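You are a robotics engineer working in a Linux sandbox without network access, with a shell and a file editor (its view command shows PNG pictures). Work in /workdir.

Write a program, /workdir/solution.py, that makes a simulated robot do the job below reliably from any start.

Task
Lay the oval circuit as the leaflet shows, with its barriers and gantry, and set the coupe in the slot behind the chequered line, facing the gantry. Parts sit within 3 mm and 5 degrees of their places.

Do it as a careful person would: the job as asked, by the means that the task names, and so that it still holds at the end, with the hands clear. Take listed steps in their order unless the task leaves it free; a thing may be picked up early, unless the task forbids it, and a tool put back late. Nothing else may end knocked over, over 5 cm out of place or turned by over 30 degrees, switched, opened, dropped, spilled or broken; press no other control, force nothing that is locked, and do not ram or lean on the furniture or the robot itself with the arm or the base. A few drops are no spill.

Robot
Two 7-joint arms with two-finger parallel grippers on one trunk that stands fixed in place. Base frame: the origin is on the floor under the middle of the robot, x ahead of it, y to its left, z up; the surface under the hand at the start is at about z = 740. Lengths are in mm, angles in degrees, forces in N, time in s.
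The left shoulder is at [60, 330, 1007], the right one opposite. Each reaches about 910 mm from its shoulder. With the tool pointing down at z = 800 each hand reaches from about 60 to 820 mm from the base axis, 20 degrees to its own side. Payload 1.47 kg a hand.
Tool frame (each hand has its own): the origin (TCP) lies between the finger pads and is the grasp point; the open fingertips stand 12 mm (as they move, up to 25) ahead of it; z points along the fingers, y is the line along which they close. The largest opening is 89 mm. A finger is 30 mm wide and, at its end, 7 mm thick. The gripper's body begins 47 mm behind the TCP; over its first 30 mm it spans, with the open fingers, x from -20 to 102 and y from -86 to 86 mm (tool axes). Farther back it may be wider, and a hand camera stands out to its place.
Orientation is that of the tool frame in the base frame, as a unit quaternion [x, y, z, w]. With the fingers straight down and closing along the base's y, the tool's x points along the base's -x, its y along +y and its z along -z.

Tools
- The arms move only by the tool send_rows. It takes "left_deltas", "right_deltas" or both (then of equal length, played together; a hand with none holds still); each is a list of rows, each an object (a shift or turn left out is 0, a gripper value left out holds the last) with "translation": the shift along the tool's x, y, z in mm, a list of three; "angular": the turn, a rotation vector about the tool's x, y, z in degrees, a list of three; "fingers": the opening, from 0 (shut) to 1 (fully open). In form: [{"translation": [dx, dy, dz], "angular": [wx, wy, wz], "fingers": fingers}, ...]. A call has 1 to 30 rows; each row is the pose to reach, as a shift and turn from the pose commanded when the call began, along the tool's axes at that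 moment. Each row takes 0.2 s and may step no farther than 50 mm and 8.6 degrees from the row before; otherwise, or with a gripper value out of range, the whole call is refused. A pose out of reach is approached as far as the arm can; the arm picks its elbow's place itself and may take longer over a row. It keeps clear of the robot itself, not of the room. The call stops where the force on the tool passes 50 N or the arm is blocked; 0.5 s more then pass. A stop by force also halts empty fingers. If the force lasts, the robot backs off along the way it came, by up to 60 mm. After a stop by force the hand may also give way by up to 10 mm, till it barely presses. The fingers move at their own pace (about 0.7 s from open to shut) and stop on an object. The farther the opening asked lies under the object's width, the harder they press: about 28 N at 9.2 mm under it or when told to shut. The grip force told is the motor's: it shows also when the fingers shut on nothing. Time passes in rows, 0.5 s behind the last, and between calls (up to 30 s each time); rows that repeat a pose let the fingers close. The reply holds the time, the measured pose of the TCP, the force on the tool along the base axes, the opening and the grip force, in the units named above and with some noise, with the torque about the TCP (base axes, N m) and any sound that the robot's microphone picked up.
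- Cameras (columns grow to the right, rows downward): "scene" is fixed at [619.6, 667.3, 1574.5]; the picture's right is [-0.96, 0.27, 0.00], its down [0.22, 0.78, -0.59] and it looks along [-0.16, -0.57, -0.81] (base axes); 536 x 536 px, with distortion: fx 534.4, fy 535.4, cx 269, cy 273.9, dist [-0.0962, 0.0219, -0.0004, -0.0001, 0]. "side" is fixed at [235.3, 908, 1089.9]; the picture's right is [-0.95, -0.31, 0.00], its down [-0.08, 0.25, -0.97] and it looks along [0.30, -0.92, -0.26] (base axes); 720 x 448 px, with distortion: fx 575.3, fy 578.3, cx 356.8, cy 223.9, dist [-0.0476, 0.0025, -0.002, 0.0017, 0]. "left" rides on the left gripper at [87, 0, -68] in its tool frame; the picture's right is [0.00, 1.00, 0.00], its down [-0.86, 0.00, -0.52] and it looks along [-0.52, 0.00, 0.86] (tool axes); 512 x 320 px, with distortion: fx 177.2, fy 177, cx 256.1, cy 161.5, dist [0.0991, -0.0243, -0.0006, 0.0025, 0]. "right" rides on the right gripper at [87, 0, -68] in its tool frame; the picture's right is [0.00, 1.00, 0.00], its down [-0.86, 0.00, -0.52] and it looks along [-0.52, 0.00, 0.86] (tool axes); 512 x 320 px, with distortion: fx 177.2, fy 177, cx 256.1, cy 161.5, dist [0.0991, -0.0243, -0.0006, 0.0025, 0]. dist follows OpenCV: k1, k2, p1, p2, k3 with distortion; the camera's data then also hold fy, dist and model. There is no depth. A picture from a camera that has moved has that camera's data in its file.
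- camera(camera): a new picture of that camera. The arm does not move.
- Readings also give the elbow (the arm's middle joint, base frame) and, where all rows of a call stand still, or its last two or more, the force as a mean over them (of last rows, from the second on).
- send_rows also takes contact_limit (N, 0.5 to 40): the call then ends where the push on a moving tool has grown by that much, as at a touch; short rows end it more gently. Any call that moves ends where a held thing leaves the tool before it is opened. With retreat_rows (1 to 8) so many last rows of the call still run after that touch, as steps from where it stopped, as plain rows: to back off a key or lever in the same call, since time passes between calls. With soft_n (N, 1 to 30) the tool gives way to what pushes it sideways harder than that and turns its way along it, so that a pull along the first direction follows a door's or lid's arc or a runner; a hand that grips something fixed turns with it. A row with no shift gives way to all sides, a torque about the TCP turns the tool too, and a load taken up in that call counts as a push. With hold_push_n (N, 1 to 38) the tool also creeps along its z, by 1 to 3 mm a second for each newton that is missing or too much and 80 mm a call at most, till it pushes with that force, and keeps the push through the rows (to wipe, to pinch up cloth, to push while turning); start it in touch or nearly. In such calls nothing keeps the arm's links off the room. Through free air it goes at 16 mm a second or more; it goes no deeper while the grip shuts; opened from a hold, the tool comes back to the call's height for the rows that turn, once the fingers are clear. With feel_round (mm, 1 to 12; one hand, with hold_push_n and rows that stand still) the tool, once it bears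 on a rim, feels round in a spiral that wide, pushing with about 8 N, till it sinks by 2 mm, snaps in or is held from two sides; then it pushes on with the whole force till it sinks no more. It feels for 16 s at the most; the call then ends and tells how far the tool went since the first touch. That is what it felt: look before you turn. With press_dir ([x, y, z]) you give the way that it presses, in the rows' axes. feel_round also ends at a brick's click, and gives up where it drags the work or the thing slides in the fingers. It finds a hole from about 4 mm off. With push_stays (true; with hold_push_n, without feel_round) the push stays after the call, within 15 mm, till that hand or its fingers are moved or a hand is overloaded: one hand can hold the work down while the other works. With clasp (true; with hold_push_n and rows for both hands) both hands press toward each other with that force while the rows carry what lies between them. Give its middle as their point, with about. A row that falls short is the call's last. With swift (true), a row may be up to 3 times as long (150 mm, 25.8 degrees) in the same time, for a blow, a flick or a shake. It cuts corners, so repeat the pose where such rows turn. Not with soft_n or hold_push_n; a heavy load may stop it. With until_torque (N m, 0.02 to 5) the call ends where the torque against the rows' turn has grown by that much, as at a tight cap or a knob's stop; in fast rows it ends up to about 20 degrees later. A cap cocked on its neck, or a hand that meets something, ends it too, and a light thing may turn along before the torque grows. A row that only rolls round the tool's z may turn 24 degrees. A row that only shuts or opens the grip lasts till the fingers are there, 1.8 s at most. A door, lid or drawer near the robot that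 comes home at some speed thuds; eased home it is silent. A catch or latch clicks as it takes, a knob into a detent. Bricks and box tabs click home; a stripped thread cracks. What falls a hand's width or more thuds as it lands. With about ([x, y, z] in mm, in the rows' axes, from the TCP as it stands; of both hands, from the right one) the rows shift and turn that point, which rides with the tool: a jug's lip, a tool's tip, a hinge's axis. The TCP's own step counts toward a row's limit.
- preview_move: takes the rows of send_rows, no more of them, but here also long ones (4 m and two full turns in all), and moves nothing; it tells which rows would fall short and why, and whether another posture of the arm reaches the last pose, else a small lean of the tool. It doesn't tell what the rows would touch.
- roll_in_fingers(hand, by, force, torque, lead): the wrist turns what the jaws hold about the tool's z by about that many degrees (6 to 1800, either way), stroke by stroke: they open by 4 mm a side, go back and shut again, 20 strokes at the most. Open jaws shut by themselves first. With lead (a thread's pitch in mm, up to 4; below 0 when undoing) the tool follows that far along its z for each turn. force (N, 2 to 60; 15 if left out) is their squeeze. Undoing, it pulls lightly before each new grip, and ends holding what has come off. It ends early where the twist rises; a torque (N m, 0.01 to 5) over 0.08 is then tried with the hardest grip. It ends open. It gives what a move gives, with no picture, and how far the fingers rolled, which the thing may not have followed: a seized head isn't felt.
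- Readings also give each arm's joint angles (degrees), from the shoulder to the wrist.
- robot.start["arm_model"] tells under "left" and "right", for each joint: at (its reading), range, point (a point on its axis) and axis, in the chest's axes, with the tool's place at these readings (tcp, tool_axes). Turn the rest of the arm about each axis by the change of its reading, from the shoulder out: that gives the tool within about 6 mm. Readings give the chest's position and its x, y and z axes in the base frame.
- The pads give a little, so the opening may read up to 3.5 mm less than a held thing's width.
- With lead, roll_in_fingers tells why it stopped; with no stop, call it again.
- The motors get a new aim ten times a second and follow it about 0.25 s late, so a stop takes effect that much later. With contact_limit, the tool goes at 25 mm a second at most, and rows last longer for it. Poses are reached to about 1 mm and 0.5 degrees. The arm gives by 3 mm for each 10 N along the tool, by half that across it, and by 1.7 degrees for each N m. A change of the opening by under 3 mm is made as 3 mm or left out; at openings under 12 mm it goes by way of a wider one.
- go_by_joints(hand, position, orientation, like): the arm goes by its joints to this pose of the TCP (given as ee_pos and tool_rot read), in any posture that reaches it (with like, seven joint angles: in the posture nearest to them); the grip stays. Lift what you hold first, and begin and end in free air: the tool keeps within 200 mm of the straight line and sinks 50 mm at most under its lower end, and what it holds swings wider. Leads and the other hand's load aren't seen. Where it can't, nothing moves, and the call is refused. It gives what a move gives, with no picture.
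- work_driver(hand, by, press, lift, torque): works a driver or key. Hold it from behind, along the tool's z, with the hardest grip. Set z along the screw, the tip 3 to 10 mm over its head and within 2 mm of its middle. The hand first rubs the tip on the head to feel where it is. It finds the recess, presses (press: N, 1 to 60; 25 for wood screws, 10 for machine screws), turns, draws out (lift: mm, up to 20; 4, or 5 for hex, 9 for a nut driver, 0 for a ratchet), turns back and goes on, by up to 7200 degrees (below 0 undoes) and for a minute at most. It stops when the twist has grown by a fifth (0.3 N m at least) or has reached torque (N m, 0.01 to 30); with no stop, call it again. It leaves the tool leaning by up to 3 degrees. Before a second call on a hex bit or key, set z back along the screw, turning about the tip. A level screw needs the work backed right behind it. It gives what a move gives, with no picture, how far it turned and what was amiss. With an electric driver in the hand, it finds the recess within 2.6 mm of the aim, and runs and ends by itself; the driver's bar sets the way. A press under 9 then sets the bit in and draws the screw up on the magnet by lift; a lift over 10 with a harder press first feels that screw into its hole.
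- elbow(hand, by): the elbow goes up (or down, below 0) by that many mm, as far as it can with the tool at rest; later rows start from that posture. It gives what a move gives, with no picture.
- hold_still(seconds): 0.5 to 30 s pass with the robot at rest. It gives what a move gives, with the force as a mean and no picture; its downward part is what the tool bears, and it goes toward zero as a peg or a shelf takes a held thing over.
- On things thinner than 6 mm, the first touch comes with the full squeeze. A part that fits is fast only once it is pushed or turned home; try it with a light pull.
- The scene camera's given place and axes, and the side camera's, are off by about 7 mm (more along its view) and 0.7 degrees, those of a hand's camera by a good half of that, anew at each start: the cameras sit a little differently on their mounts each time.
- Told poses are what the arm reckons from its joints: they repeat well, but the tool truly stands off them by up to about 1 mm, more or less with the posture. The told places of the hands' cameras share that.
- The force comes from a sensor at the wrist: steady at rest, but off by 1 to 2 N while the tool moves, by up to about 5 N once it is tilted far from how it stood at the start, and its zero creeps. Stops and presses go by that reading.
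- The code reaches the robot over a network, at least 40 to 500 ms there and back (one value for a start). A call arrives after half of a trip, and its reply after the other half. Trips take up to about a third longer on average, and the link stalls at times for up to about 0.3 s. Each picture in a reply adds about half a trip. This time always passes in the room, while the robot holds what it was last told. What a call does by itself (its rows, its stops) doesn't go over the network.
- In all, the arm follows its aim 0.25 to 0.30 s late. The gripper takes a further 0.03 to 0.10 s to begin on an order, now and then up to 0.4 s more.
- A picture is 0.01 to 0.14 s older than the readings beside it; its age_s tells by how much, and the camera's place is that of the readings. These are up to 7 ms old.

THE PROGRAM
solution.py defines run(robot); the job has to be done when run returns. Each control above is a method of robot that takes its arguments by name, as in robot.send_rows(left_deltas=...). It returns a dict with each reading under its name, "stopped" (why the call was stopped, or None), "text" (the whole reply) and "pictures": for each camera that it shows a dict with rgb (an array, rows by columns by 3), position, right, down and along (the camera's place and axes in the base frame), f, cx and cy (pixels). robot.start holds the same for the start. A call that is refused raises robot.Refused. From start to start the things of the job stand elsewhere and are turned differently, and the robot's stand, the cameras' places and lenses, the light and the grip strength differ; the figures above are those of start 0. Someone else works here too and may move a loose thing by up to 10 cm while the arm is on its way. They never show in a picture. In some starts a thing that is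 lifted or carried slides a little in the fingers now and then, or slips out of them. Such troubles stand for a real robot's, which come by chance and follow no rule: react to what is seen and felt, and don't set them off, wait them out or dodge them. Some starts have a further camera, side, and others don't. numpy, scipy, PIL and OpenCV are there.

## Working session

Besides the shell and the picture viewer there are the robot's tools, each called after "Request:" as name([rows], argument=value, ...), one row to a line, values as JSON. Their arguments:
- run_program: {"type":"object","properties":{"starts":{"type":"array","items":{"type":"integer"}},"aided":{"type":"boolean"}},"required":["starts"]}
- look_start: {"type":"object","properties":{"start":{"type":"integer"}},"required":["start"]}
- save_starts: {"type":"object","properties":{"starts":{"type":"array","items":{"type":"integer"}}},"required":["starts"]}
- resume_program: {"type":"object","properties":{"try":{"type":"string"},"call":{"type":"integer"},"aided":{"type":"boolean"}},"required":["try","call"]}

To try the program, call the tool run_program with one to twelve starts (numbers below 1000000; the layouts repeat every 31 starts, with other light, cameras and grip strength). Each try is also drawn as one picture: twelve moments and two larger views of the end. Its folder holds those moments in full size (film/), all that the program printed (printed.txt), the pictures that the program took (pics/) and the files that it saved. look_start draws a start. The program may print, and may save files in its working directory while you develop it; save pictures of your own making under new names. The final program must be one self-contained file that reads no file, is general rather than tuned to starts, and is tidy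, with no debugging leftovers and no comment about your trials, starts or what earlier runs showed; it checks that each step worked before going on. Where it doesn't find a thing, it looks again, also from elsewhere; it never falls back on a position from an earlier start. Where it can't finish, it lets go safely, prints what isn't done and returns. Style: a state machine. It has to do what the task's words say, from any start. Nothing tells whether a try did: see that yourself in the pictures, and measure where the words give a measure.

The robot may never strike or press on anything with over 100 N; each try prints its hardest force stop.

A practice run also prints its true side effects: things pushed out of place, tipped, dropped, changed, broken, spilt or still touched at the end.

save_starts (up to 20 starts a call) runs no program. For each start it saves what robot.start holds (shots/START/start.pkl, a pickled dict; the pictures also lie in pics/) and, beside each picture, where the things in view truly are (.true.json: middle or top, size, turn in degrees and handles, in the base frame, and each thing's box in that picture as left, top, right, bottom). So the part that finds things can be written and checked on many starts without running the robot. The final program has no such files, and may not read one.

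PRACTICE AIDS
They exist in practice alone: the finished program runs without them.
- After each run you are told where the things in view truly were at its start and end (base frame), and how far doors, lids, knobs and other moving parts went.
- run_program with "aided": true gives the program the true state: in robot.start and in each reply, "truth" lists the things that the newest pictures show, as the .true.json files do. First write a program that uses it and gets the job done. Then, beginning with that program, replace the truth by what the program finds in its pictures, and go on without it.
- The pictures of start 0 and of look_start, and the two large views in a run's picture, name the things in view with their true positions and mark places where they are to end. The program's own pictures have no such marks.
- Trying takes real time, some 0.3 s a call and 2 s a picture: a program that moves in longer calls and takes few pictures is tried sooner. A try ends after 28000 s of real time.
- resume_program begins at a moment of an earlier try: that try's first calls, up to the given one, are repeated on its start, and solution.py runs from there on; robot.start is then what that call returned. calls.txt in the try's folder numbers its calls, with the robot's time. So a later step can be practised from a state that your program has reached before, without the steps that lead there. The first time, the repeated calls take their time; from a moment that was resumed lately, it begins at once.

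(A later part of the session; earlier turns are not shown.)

```bash
cd /workdir; cat src/c_vision.py src/d_mat.py src/e_finding.py
```

```text
# ---------------------------------------------------------------- pictures

def blur(image, sigma):
    return cv2.GaussianBlur(image, (0, 0), sigma, borderType=cv2.BORDER_REPLICATE).reshape(image.shape)


def project(lens, points):
    """Pixels of points given in the camera's axes; lens is (fx, fy, cx, cy)."""
    return points[..., :2] / np.maximum(points[..., 2:], 1e-3) * lens[:2] + lens[2:]


def fill(image, pixels, value):
    cv2.fillPoly(image, [np.rint(np.clip(pixels, -3e4, 3e4) * 16).astype(np.int32)], value, shift=4)


class View:
    """A picture freed of distortion, and the pose of its camera."""

    def __init__(self, picture):
        self.lens = np.array([picture["f"], picture.get("fy", picture["f"]), picture["cx"], picture["cy"]], float)
        fx, fy, cx, cy = self.lens
        matrix = np.array([[fx, 0, cx], [0, fy, cy], [0, 0, 1]])
        height, width = picture["rgb"].shape[:2]
        u, v = cv2.initUndistortRectifyMap(matrix, np.array(picture.get("dist", [0] * 5), float), None, matrix,
                                           (width, height), cv2.CV_32F)
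        self.image = cv2.remap(np.float32(picture["rgb"]), u, v, cv2.INTER_CUBIC, borderMode=cv2.BORDER_REPLICATE)
        self.usable = (u > 1) & (u < width - 2) & (v > 1) & (v < height - 2)
        axes = Rotation.from_matrix(np.array([picture["right"], picture["down"], picture["along"]]).T)
        self.told = rigid(axes.as_matrix(), picture["position"])
        self.pose = self.told

    def pixels(self, points):
        return project(self.lens, apply(inverse(self.pose), points))

    def without(self, parts, margin=1):
        """This view with the pixels that show the given parts marked as unusable."""
        mask = np.zeros(self.usable.shape, np.uint8)
        for part in parts:
            for solid in part.model.solids:
                points = apply(inverse(self.pose) @ part.pose, solid.points)
                if points[:, 2].min() > 5:
                    pixels = project(self.lens, points)
                    for face in solid.faces:
                        fill(mask, pixels[face], 1)
        view = copy.copy(self)
        view.usable = self.usable & (cv2.dilate(mask, np.ones((2 * margin + 1,) * 2, np.uint8)) == 0)
        return view


def render(model, pose, lens, shape):
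    """Rows, columns, covered shares, points (in the part's axes) and normals of the pixels that show a part."""
    nearness, faces, first = np.zeros(shape, np.float32), np.zeros(shape, np.int32), 0
    for solid in model.solids:
        points = apply(pose, solid.points)
        pixels = project(lens, points)
        low = np.maximum(np.floor(pixels.min(0)), 0).astype(int)
        high = np.minimum(np.ceil(pixels.max(0)) + 1, shape[::-1]).astype(int)
        if (high > low).all():
            normals = solid.normals @ pose[:3, :3].T
            offsets = solid.offsets + normals @ pose[:3, 3]
            sides = len(offsets) - solid.caps
            reach = np.linalg.norm(points, axis=1)
            order = sorted(np.flatnonzero(offsets < -0.5), key=lambda i: (i >= sides, -reach[solid.faces[i]].mean()))
            index = np.zeros((high - low)[::-1], np.int32)
            for i in order:
                fill(index, pixels[solid.faces[i]] - low, int(i) + 1)
            rows, cols = np.nonzero(index)
            index = index[rows, cols] - 1
            rows, cols = rows + low[1], cols + low[0]
            plane = (normals / np.minimum(offsets, -0.5)[:, None])[index]
            near = plane[:, 0] * (cols - lens[2]) / lens[0] + plane[:, 1] * (rows - lens[3]) / lens[1] + plane[:, 2]
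            near = np.clip(near, 1 / points[:, 2].max(), 1 / points[:, 2].min())
            front = near > nearness[rows, cols]
            nearness[rows[front], cols[front]] = near[front]
            faces[rows[front], cols[front]] = index[front] + first
        first += len(solid.offsets)
    rows, cols = np.nonzero(nearness)
    inner = cv2.erode(np.uint8(nearness > 0), cv2.getStructuringElement(cv2.MORPH_CROSS, (3, 3)))
    rays = np.c_[(cols - lens[2]) / lens[0], (rows - lens[3]) / lens[1], np.ones(len(rows))]
    points = apply(inverse(pose), rays / nearness[rows, cols][:, None])
    return rows, cols, 0.5 + 0.5 * inner[rows, cols], points, model.normals[faces[rows, cols]]


def contrast(nominal, found):
    """How strongly the differences between a part's paints show in the colours found for them; 1 is in full."""
    nominal = nominal - nominal.mean(0)
    return ((nominal * found).mean() + 100) / ((nominal ** 2).mean() + 100)


Comparison = namedtuple("Comparison", "hessian gradient match seen")


def compare(model, pose, view, softness, show=None):
    """Draws a part into a view; tells how well that matches and which move of the part would match better."""
    pose = inverse(view.pose) @ pose
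    corners = apply(pose, model.corners)
    if corners[:, 2].min() < 15:
        return None
    pixels, margin = project(view.lens, corners), 6 + 3 * softness
    low = np.maximum(pixels.min(0) - margin, 0).astype(int)
    high = np.minimum(pixels.max(0) + margin + 1, view.usable.shape[::-1]).astype(int)
    if (high - low < 12).any():
        return None
    window = slice(low[1], high[1]), slice(low[0], high[0])
    image, usable = view.image[window], view.usable[window]
    height, width = usable.shape
    fine = 2 if softness else 3 if height * width > 12000 else 5
    lens = np.r_[view.lens[:2] * fine, (view.lens[2:] - low + 0.5) * fine - 0.5]
    rows, cols, share, points, normals = render(model, pose, lens, (height * fine, width * fine))
    cells = rows // fine * width + cols // fine

    def layer(weights):
        return np.bincount(cells, weights * share, height * width).reshape(height, width).astype(np.float32) / fine ** 2

    cover = layer(1)
    seen = float(cover[usable].sum())
    if seen < 25:
        return None
    paint = model.paint(*points.T, normals)
    paints = np.unique(paint)
    brightness = PALETTE.mean(1)[paint] / 100
    shades = list(normals.T) + [normals[:, 2] * (points[:, 2] / model.corners[:, 2].max() - 1)]
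    shares = np.array([paint == p for p in paints] + [brightness * shade for shade in shades], np.float32)
    layers = np.dstack([layer(values) for values in shares])
    sharpness = np.hypot(0.6, softness)
    layers, alpha = blur(layers, sharpness), blur(cover, sharpness)[..., None]

    outside = np.float32(usable & (blur(cover, 1 + 0.7 * softness) < 0.04))[..., None]
    spread = 2 + softness
    ground = ((blur(image * outside, spread) + 0.01 * blur(image * outside, 3 * spread) + 1e-5 * MAT_COLOUR)
              / (blur(outside, spread) + 0.01 * blur(outside, 3 * spread) + 1e-5))
    mask = np.float32(usable)[..., None]
    if softness:
        image = blur(image * mask, softness) / (blur(mask, softness) + 1e-6)
    used = usable & (blur(cover, 1.2 + softness) > 0.03)
    mask = np.float32(used)[..., None]
    norm = blur(mask, 3 + 2 * softness)[used] + 1e-6

    def detail(stack):
        return stack[used] - 0.9 * blur(stack * mask, 3 + 2 * softness)[used] / norm

    usual = np.vstack([PALETTE[paints], np.zeros((4, 3))])
    design, wanted = detail(layers), detail(image - (1 - alpha) * ground)
    weights = np.ones(len(design))
    stiffness = (0.3 + 3 * softness) * np.eye(len(usual))
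    for _ in range(3):
        weighted = design.T * weights
        colours = np.linalg.solve(weighted @ design + stiffness, weighted @ wanted + stiffness @ usual)
        error = wanted - design @ colours
        size = np.linalg.norm(error, axis=1)
        noise = max(np.median(size), 4.0)
        weights = 1 / (1 + (size / (3.5 * noise)) ** 2)

    drawn = layers @ np.float32(colours)
    slope = [np.gradient(drawn, axis=axis) - ground * np.gradient(alpha, axis=axis) for axis in (1, 0)]
    place = blur(np.dstack([layer(c) for c in points.T] + [cover]), sharpness + 0.6)
    place = place[..., :3] / (place[..., 3:] + 1e-9)
    x, y, z = np.moveaxis(np.float32(apply(pose, place)), 2, 0)[..., None]
    along = [slope[0] * view.lens[0] / z, slope[1] * view.lens[1] / z]
    shift = np.float32(np.stack(along + [-(along[0] * x + along[1] * y) / z], -1) @ pose[:3, :3])
    turn = np.cross(place[:, :, None], shift) * np.float32(np.pi / 180)
    jacobian = -detail(np.concatenate([shift, turn], -1).reshape(height, width, 18)).reshape(-1, 6)
    weighted = jacobian.T * np.repeat(weights, 3) / (3 * noise) ** 2

    actual = detail(image - ground)
    match = 1 - (error ** 2).sum() / ((actual ** 2).sum() + 1e-6)
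    sample = np.flatnonzero(usable.ravel()[cells])[::7]
    match *= np.clip(contrast(PALETTE[paint[sample]], shares[:, sample].T @ colours) / 0.3, 0, 1)
    if show is not None: show.append((image, drawn + (1 - alpha) * ground, used, error, dict(zip(paints, colours))))  # dev
    return Comparison(weighted @ jacobian, weighted @ error.ravel(), match, seen)


Fit = namedtuple("Fit", "pose match seen")
FLAT = np.array([20, 20, 0.01, 0.01, 0.01, 30])
FREE = np.array([20, 20, 6, 10, 10, 30])


def fit(model, pose, views, freedom, stages=(2, 1, 0), axes=UPRIGHT):
    """Moves a part from an expected pose till its drawing matches the views.

    freedom tells how far off that pose may be, along and about the axes of a frame in which the part has the pose axes.
    """
    stiffness = np.kron(np.eye(2), axes[:3, :3]) / freedom[:, None]
    expected, prior = pose, stiffness.T @ stiffness
    for softness in stages:
        for _ in range(6):
            results = [r for r in (compare(model, pose, view, softness) for view in views) if r]
            if not results:
                return Fit(pose, 0.0, 0.0)
            step = np.linalg.solve(prior + sum(r.hessian for r in results),
                                   sum(r.gradient for r in results) - prior @ step_between(expected, pose))
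            step /= max(1.0, abs(step).max() / 4)
            pose = pose @ nudge(step)
            if abs(step).max() < 0.03 + 0.2 * softness:
                break
    seen = sum(r.seen for r in results)
    return Fit(pose, sum(r.match * r.seen for r in results) / seen, seen)


# ---------------------------------------------------------------- the work mat
# All places are given in the mat's frame: origin in the middle of its top, y along its length.

NOMINAL_MAT = frame(560, 0, 746)
MAT_HALF = np.array([165.0, 430.0])
MAT_THICKNESS = 6.0
GRID = 50
TABLE_EDGE, CLEAR_OF_WALL = -195.0, -480.0
STAND_CORNER = (35.0, -305.0)
LEAFLET_FOOT, LEAFLET_WIDTH, LEAFLET_SLOPE = 172.0, 420.0, np.radians(57)


def greenness(image):
    return (image[..., 1] - np.maximum(image[..., 0], image[..., 2])) / (image[..., 1] + 20)


def balance(view):
    """Takes the camera's brightness and colour cast out of a view, going by the mat."""
    smooth = blur(view.image, 1.5)
    mat = view.usable & (greenness(smooth) > 0.12)
    if mat.sum() > 500:
        view.image *= MAT_COLOUR / np.median(smooth[mat], 0)


def top_down(views, maps, xs, ys, heights):
    """The views' mean, on a level raster, of the least that their maps show at these heights; 0 where none sees it."""
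    layers = [np.stack(np.broadcast_arrays(xs[:, None], ys[None, :], float(z)), -1) for z in heights]
    total, weight = 0.0, 1e-3
    for view, values in zip(views, maps):
        rays = layers[0] - view.pose[:3, 3]
        pixels = [np.float32(view.pixels(points)) for points in layers]
        steep = (rays[..., 2] ** 2 / (rays ** 2).sum(-1)) ** 2
        share = steep * cv2.remap(np.float32(view.usable), pixels[0], None, cv2.INTER_NEAREST)
        total = total + share * np.min([cv2.remap(values, at, None, cv2.INTER_LINEAR) for at in pixels], 0)
        weight = weight + share
    return np.float32(total / weight)


def find_mat(views, near, reach, turns):
    """The pose, within reach of the given one, at which the mat's outline covers most green; None if unseen."""
    maps = [np.clip((greenness(blur(view.image, 1.0)) - 0.08) * 20, -0.6, 1) for view in views]
    cell, best = 3.0, (0.08, None)
    xs, ys = (np.arange(-half - reach, half + reach + 1, cell) for half in MAT_HALF)
    size = tuple(np.rint(2 * MAT_HALF[::-1] / cell).astype(int))
    poses = [view.pose for view in views]
    for turn in turns:
        guess = near @ frame(yaw=turn)
        for view, pose in zip(views, poses):
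            view.pose = inverse(guess) @ pose
        green = top_down(views, maps, xs, ys, [0])
        score = cv2.matchTemplate(green, np.ones(size[::-1], np.float32), cv2.TM_CCORR) / np.prod(size)
        i, j = np.unravel_index(score.argmax(), score.shape)
        if score[i, j] > best[0]:
            best = score[i, j], guess @ frame(i * cell - reach - cell / 2, j * cell - reach - cell / 2)
    for view, pose in zip(views, poses):
        view.pose = pose
    return best[1]


def find_leaflet(views):
    """The least and greatest y that the leaflet behind the mat may reach; a wide range if it is unseen."""
    images = [blur(view.image, 1.5) + 4 for view in views]
    maps = [np.clip((0.10 - (image[..., 0] - image[..., 2]) / image.sum(2)) / 0.03, -1, 1) for image in images]
    ys, count = np.arange(-420, 421, 4.0), int(LEAFLET_WIDTH / 4)
    paper = np.mean([top_down(views, maps, np.array([LEAFLET_FOOT + 33 + z / np.tan(LEAFLET_SLOPE)]), ys, [z])[0]
                     for z in range(15, 50, 5)], 0)
    score = np.convolve(paper, np.ones(count) / count, "same")
    likely = ys[score > score.max() - 0.02] if score.max() > 0.5 else np.array([-100, 100])
    return likely.min() - LEAFLET_WIDTH / 2 - 10, likely.max() + LEAFLET_WIDTH / 2 + 10


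def grid_samples():
    """Points on the mat's printed grid, away from its crossings, and the lines' directions there."""
    last = MAT_HALF // GRID * GRID
    points, directions = [], []
    for axis in (0, 1):
        for line in np.arange(-last[axis], last[axis] + 1, GRID):
            for along in np.arange(2.5 - last[1 - axis], last[1 - axis], 5):
                if abs((along + GRID / 2) % GRID - GRID / 2) > 4:
                    points.append((along, line, 0) if axis else (line, along, 0))
                    directions.append((1, 0, 0) if axis else (0, 1, 0))
    return np.array(points), np.array(directions)


GRID_POINTS, GRID_DIRECTIONS = grid_samples()


def trace_grid(view, light, bare, reach):
    """Grid points in view, the pixels where their lines truly run, and the directions across the lines."""
    pixels = view.pixels(GRID_POINTS)
    along = view.pixels(GRID_POINTS + GRID_DIRECTIONS) - pixels
    scale = np.linalg.norm(along, axis=1)
    cols, rows = np.clip(pixels, 0, np.array(bare.shape[::-1]) - 1).astype(int).T
    chosen = bare[rows, cols] & (scale > 0.2) & (np.linalg.norm(GRID_POINTS - view.pose[:3, 3], axis=1) < 400)
    pixels, along = pixels[chosen], along[chosen]
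    across = along[:, ::-1] * [-1, 1] / scale[chosen, None]
    offsets = np.arange(-reach - 4, reach + 4.01, 0.25)
    probes = (pixels[:, None, None] + offsets[:, None, None] * across[:, None, None]
              + np.arange(-2, 3)[:, None] * along[:, None, None])
    profile = map_coordinates(light, [probes[..., 1], probes[..., 0]], order=1, mode="nearest").mean(2)
    ridge, offsets = -gaussian_filter1d(profile, 4.5, axis=1, order=2)[:, 16:-16], offsets[16:-16]
    peak = ridge.argmax(1)
    inside = (peak > 0) & (peak < len(offsets) - 1)
    peak = np.clip(peak, 1, len(offsets) - 2)
    before, top, after = (ridge[np.arange(len(peak)), peak + k] for k in (-1, 0, 1))
    offset = offsets[peak] + 0.125 * (before - after) / np.minimum(before - 2 * top + after, -1e-9)
    good = inside & (top > 0.3 * np.median(top)) if len(top) else inside
    return GRID_POINTS[chosen][good], (pixels + offset[:, None] * across)[good], across[good]


def locate_camera(view, doubt, reaches):
    """Corrects a view's pose by the grid; tells how far off (mm) a point near the fingers may then be."""
    bare = np.uint8(view.usable & (greenness(blur(view.image, 1.5)) > 0.12))
    bare = cv2.erode(bare, np.ones((7, 7), np.uint8), borderValue=0) > 0
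    light = np.log(np.maximum(view.image.mean(2), 0) + 5)
    expected, prior = view.pose, np.diag(1 / np.repeat(doubt, 3) ** 2)
    for reach in reaches:
        points, pixels, across = trace_grid(view, light, bare, reach)
        if len(points) < 30:
            view.pose = expected
            return np.inf
        for _ in range(6):
            local = apply(inverse(view.pose), points)
            error = ((pixels - project(view.lens, local)) * across).sum(1)
            pull = across * view.lens[:2] / local[:, 2:]
            pull = np.c_[pull, -(pull * local[:, :2]).sum(1) / local[:, 2]]
            jacobian = -np.c_[pull, np.radians(np.cross(local, pull))]
            noise = max(1.48 * np.median(abs(error)), 0.08)
            weighted = jacobian.T / (1 + (error / (2 * noise)) ** 2) / (2 * noise) ** 2
            certainty = weighted @ jacobian + prior
            step = np.linalg.solve(certainty, weighted @ error - prior @ step_between(expected, view.pose))
            view.pose = view.pose @ nudge(step)
    if noise > 0.45:
        view.pose = expected
        return np.inf
    lever = np.c_[np.eye(3), np.radians(np.cross(np.eye(3), [0, 35, 110])).T]
    return np.sqrt(np.trace(lever @ np.linalg.solve(certainty, lever.T)))



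# ---------------------------------------------------------------- finding the parts

class Rest:
    """A way in which a part lies on level ground, and two heights at which its colour then shows."""

    def __init__(self, pose, *heights):
        self.pose, self.heights = pose, np.array(heights)


HOLLOW_UP, ARCHED = Rest(BARRIER.resting(roll=90), 3, 8), Rest(BARRIER.resting(roll=-90), 9, 14)
FACE_DOWN, ON_ONE_LEG = Rest(GANTRY.resting(pitch=94.7), 4, 10), Rest(GANTRY.resting(roll=90), 49, 54)
ON_ROOF = Rest(COUPE.resting(pitch=165.4), 9, 14)
ON_PIN = frame(z=1.15, pitch=-3.3)

Looks = namedtuple("Looks", "hue share good rests")
LOOKS = {
    TERMINAL: Looks("grey", 0.4, 0.5, [Rest(UPRIGHT, 2, 9)]),
    CURVE: Looks("grey", 0.4, 0.6, [Rest(UPRIGHT, 2, 9)]),
    SHORT: Looks("grey", 0.4, 0.6, [Rest(UPRIGHT, 2, 9)]),
    COUPE: Looks("orange", 0.2, 0.45, [Rest(UPRIGHT, 9, 14), ON_ROOF]),
    GANTRY: Looks("yellow", 0.35, 0.6, [Rest(UPRIGHT, 44, 54), FACE_DOWN, ON_ONE_LEG]),
    BARRIER: Looks("pale", 0.6, 0.62, [Rest(UPRIGHT, 2, 14), ARCHED, HOLLOW_UP]),
}
SEARCH_CELL = 2.0
SEARCH_X, SEARCH_Y = np.arange(TABLE_EDGE, 280, SEARCH_CELL), np.arange(-580, 580, SEARCH_CELL)
LEVELS = [-MAT_THICKNESS, 0.0, TRACK_HEIGHT]


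class Part:
    """One of the set's parts, where it was last seen, and the place on the circuit that it has taken."""

    def __init__(self, model, pose):
        self.model, self.pose, self.place = model, pose, None

    @property
    def cloud(self):
        return apply(self.pose, self.model.cloud)

    @property
    def middle(self):
        return apply(self.pose, self.model.middle)

    @property
    def rest(self):
        return max(LOOKS[self.model].rests, key=lambda rest: rest.pose[2, :3] @ self.pose[2, :3])

    @property
    def toppled(self):
        return self.rest.pose is not UPRIGHT


def hue_map(view, hue):
    """How well each pixel's colour suits a kind of part, from 0 to 1, with narrow marks filled in."""
    image = np.maximum(blur(view.image, 0.7), 0) + 4
    red, green, blue = np.moveaxis(image / image.sum(2, keepdims=True), 2, 0)
    light, yellowness = image.mean(2), (green - blue) / np.maximum(red - blue, 0.05)

    def ramp(value, zero, one):
        return np.clip((value - zero) / (one - zero), 0, 1)

    neutral = ramp(red - blue, 0.11, 0.06)
    dark, reddish = ramp(light, 110, 85), ramp(yellowness, 0.3, 0.15)
    suits = {"grey": ramp(green - (red + blue) / 2, 0.10, 0.05) * neutral * ramp(light, 150, 110),
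             "pale": ramp(green - red, 0.10, 0.05) * np.max([neutral, dark, reddish], 0),
             "white": ramp(green - red, 0.10, 0.05) * np.maximum(neutral, reddish) * ramp(image[..., 0], 95, 120),
             "yellow": ramp(green - blue, 0.12, 0.17) * ramp(red - green, -0.01, 0.02) * ramp(yellowness, 0.5, 0.62),
             "orange": ramp(red - blue, 0.22, 0.30) * ramp(yellowness, 0.55, 0.43)}[hue]
    size = 11 if hue == "yellow" else 5
    return cv2.morphologyEx(suits, cv2.MORPH_CLOSE, cv2.getStructuringElement(cv2.MORPH_ELLIPSE, (size, size)))


def stencil(model, pose, height):
    """Weights on a level raster round a part's origin: above 0 on what reaches this height, below 0 beside it."""
    half = int(np.linalg.norm(model.corners, axis=1).max() / SEARCH_CELL) + 6
    mask = np.zeros((4 * (2 * half + 1),) * 2, np.uint8)
    for solid in model.solids:
        points = apply(pose, solid.points)
        if points[:, 2].max() > height:
            for face in solid.faces:
                fill(mask, (points[face][:, 1::-1] / SEARCH_CELL + half + 0.5) * 4 - 0.5, 1)
    away = cv2.distanceTransform(1 - mask, cv2.DIST_L2, 3) * SEARCH_CELL / 4
    inside, beside = (cv2.resize(np.float32(area), None, fx=0.25, fy=0.25, interpolation=cv2.INTER_AREA)
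                      for area in (away < 0.6, (away > 4) & (away < 10)))
    return inside / inside.sum() - 1.2 * beside / beside.sum()


def candidates(model, rest, heights, views, maps, area):
    """Poses in an area at which the views' colours suggest a part that rests in this way, the likeliest first."""
    plan = top_down(views, maps, SEARCH_X, SEARCH_Y, heights)
    breadth = int((np.ptp(model.corners, axis=0)[:2].min() + 14) / SEARCH_CELL) | 1
    plan = cv2.morphologyEx(plan, cv2.MORPH_TOPHAT, np.ones((breadth, breadth), np.uint8))
    poses = [frame(yaw=yaw) @ rest for yaw in np.arange(0, 360, 7.5)]
    stencils = [stencil(model, pose, heights[0]) for pose in poses]
    scores = np.array([cv2.filter2D(plan, -1, weights, borderType=cv2.BORDER_CONSTANT) for weights in stencils])
    best, quarter, found = scores.max(0), len(poses) // 4, []
    for i, j in np.argwhere((best > 0.15) & area & (best == cv2.dilate(best, np.ones((9, 9))))):
        turns = scores[:, i, j]
        first = turns.argmax()
        second = (first + quarter + np.roll(turns, -first - quarter)[:2 * quarter + 1].argmax()) % len(poses)
        found += [(turns[k], frame(SEARCH_X[i], SEARCH_Y[j]) @ poses[k])
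                  for k in (first, second) if turns[k] > 0.7 * turns[first]]
    return [pose for _, pose in sorted(found, key=lambda entry: -entry[0])]


def share_in_view(part, view, values=None):
    """The share of a part that a view shows, each point weighted by a map of the view if one is given."""
    limit = np.array(view.usable.shape[::-1]) - 1
    cols, rows = pixels = np.rint(np.clip(view.pixels(part.cloud[::7]), 0, limit)).astype(int).T
    shown = view.usable[rows, cols] & (pixels.T % limit > 0).all(1)
    return np.mean(shown if values is None else shown * values[rows, cols])


def neighbours(part, others):
    return [other for other in others if np.linalg.norm(other.middle - part.middle) < 170]


def overlap(part, others):
    """The share of a part that lies inside other parts."""
    clouds = [other.cloud for other in neighbours(part, others)]
    return np.mean(cKDTree(np.vstack(clouds)).query(part.cloud[::3])[0] < 3.5) if clouds else 0.0


def supports(part, others):
    """The other parts that a part lies on."""
    return [other for other in neighbours(part, others) if other.middle[2] < part.middle[2] - 2
            and np.mean(cKDTree(other.cloud[:, :2]).query(part.cloud[::5, :2])[0] < 4) > 0.15]


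def clear_views(part, views, others, count=2):
    """The views that show a part largest and most fully, without the other parts save those that it lies on."""
    def best(views, count):
        scores = [share_in_view(part, view) ** 2 / np.linalg.norm(part.middle - view.pose[:3, 3]) for view in views]
        return [views[i] for i in np.argsort(scores)[::-1][:count] if scores[i] > max(0.45 * max(scores), 3e-4)]

    below = supports(part, others)
    hiding = [other for other in others if other not in below]
    return best([view.without(hiding) for view in best(views, count + 1)], count)


def best_fit(*results):
    return max(results, key=lambda result: result.match)


def measure(part, views, others, stages=(2, 1, 0)):
    """Fits a part near its pose, as lying flat on the table, the mat or the track unless the views tell otherwise."""
    model, rest, views = part.model, part.rest.pose, clear_views(part, views, others)
    footing = part.pose @ inverse(rest)
    level = min(LEVELS + [STAND_HEIGHT] * (model is COUPE), key=lambda level: abs(level - footing[2, 3]))
    flat = first = fit(model, levelled(footing, level) @ rest, views, FLAT, stages, rest)
    if 0.35 < flat.match < 0.8:
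        shifts = ([along_arc(CURVE_RADIUS, angle, 0) for angle in (-14, -7, 7, 14)] if model is CURVE
                  else [frame(10), frame(-10), frame(0, 10), frame(0, -10)])
        starts = [first.pose @ inverse(rest) @ shift @ rest for shift in shifts]
        flat = best_fit(first, *(fit(model, pose, views, FLAT, axes=rest) for pose in starts))
    if model is COUPE and not part.toppled:
        flat = best_fit(flat, fit(model, flat.pose @ ON_PIN, views, FLAT, (1, 0), ON_PIN))
    if tilt_of(footing) > 2 or abs(footing[2, 3] - level) > 2:
        starts = [part.pose]
    else:
        starts = [flat.pose, first.pose] if gap_between(first.pose, flat.pose)[0] > 3 else [flat.pose]
    stages = (1, 0) if flat.match > 0.8 else (2, 1, 0)
    free = best_fit(*(fit(model, pose, views, FREE, stages, rest) for pose in starts))
    margin = 0.05 if len(views) < 2 or supports(part, others) else 0.02
    return flat if flat.match > free.match - margin else free


def plausible(part, views, others):
    """Whether a part is well in view, has its colour, and lies on the table, the mat, the stand or another part."""
    lowest, inside, views = part.cloud[:, 2].min(), overlap(part, others), clear_views(part, views, others)
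    rests = -MAT_THICKNESS - 3 < lowest < 3 + STAND_HEIGHT * (part.model is COUPE) or (lowest > 0 and inside > 0)
    shown = max([share_in_view(part, view) for view in views], default=0)
    coloured = max([share_in_view(part, view, hue_map(view, LOOKS[part.model].hue)) for view in views], default=0)
    if DEBUG: print('       coloured %.2f shown %.2f lowest %.1f inside %.2f' % (coloured, shown, lowest, inside))  # dev
    apart = inside < (0.5 if supports(part, others) else 0.3)
    return rests and apart and shown > 0.45 and coloured > LOOKS[part.model].share * shown


def guesses(model, count, views, known, area):
    """Parts that the views' colours suggest: first beside the known parts, then on top of the track."""
    def maps(hue, hidden):
        return [hue_map(view, hue) * view.without(hidden).usable for view in views]

    hue, _, _, rests = LOOKS[model]
    beside = maps(hue, known)
    for rest in rests:
        for pose in candidates(model, rest.pose, rest.heights, views, beside, area)[:6 + 3 * count]:
            if overlap(Part(model, pose), known) < 0.45:
                yield Part(model, pose)
    on_top = maps("white" if hue == "pale" else hue, [part for part in known if not part.model.ends])
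    for rest in rests if known else []:
        poses = candidates(model, raised(rest.pose, TRACK_HEIGHT), rest.heights + TRACK_HEIGHT, views, on_top, area)
        yield from itertools.islice((Part(model, pose) for pose in poses if supports(Part(model, pose), known)), 8)


def search(model, count, views, known, area, hints=(), disproved=()):
    """Up to so many parts of one kind that the views show, apart from the known ones; hints are poses to try too."""
    good, found, sure = LOOKS[model].good, [], []
    for guess in itertools.chain(guesses(model, count, views, known, area), (Part(model, pose) for pose in hints)):
        if overlap(guess, sure) > 0.45:
            continue
        result = measure(guess, views, known, (3, 2, 1, 0))
        if result.match > good and gap_between(guess.pose, result.pose)[0] > 8:
            result = measure(Part(model, result.pose), views, known)
        part = Part(model, result.pose)
        refuted = sum(other.model is model and overlap(part, [other]) > 0.8 for other in disproved) > 1
        if DEBUG: print('    ', model.name, six(guess.pose), six(result.pose), round(result.match, 2), round(result.seen), round(overlap(part, known + sure), 2), plausible(part, views, known + sure))  # dev
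        if result.match > good and not refuted and plausible(part, views, known + sure):
            found.append((result.match, part))
            sure += [part] if result.match > good + 0.15 else []
            if len(sure) == count:
                return sure
    chosen = []
    for _, part in sorted(found, key=lambda entry: -entry[0]):
        if overlap(part, chosen) < 0.3:
            chosen.append(part)
    return chosen[:count]
```

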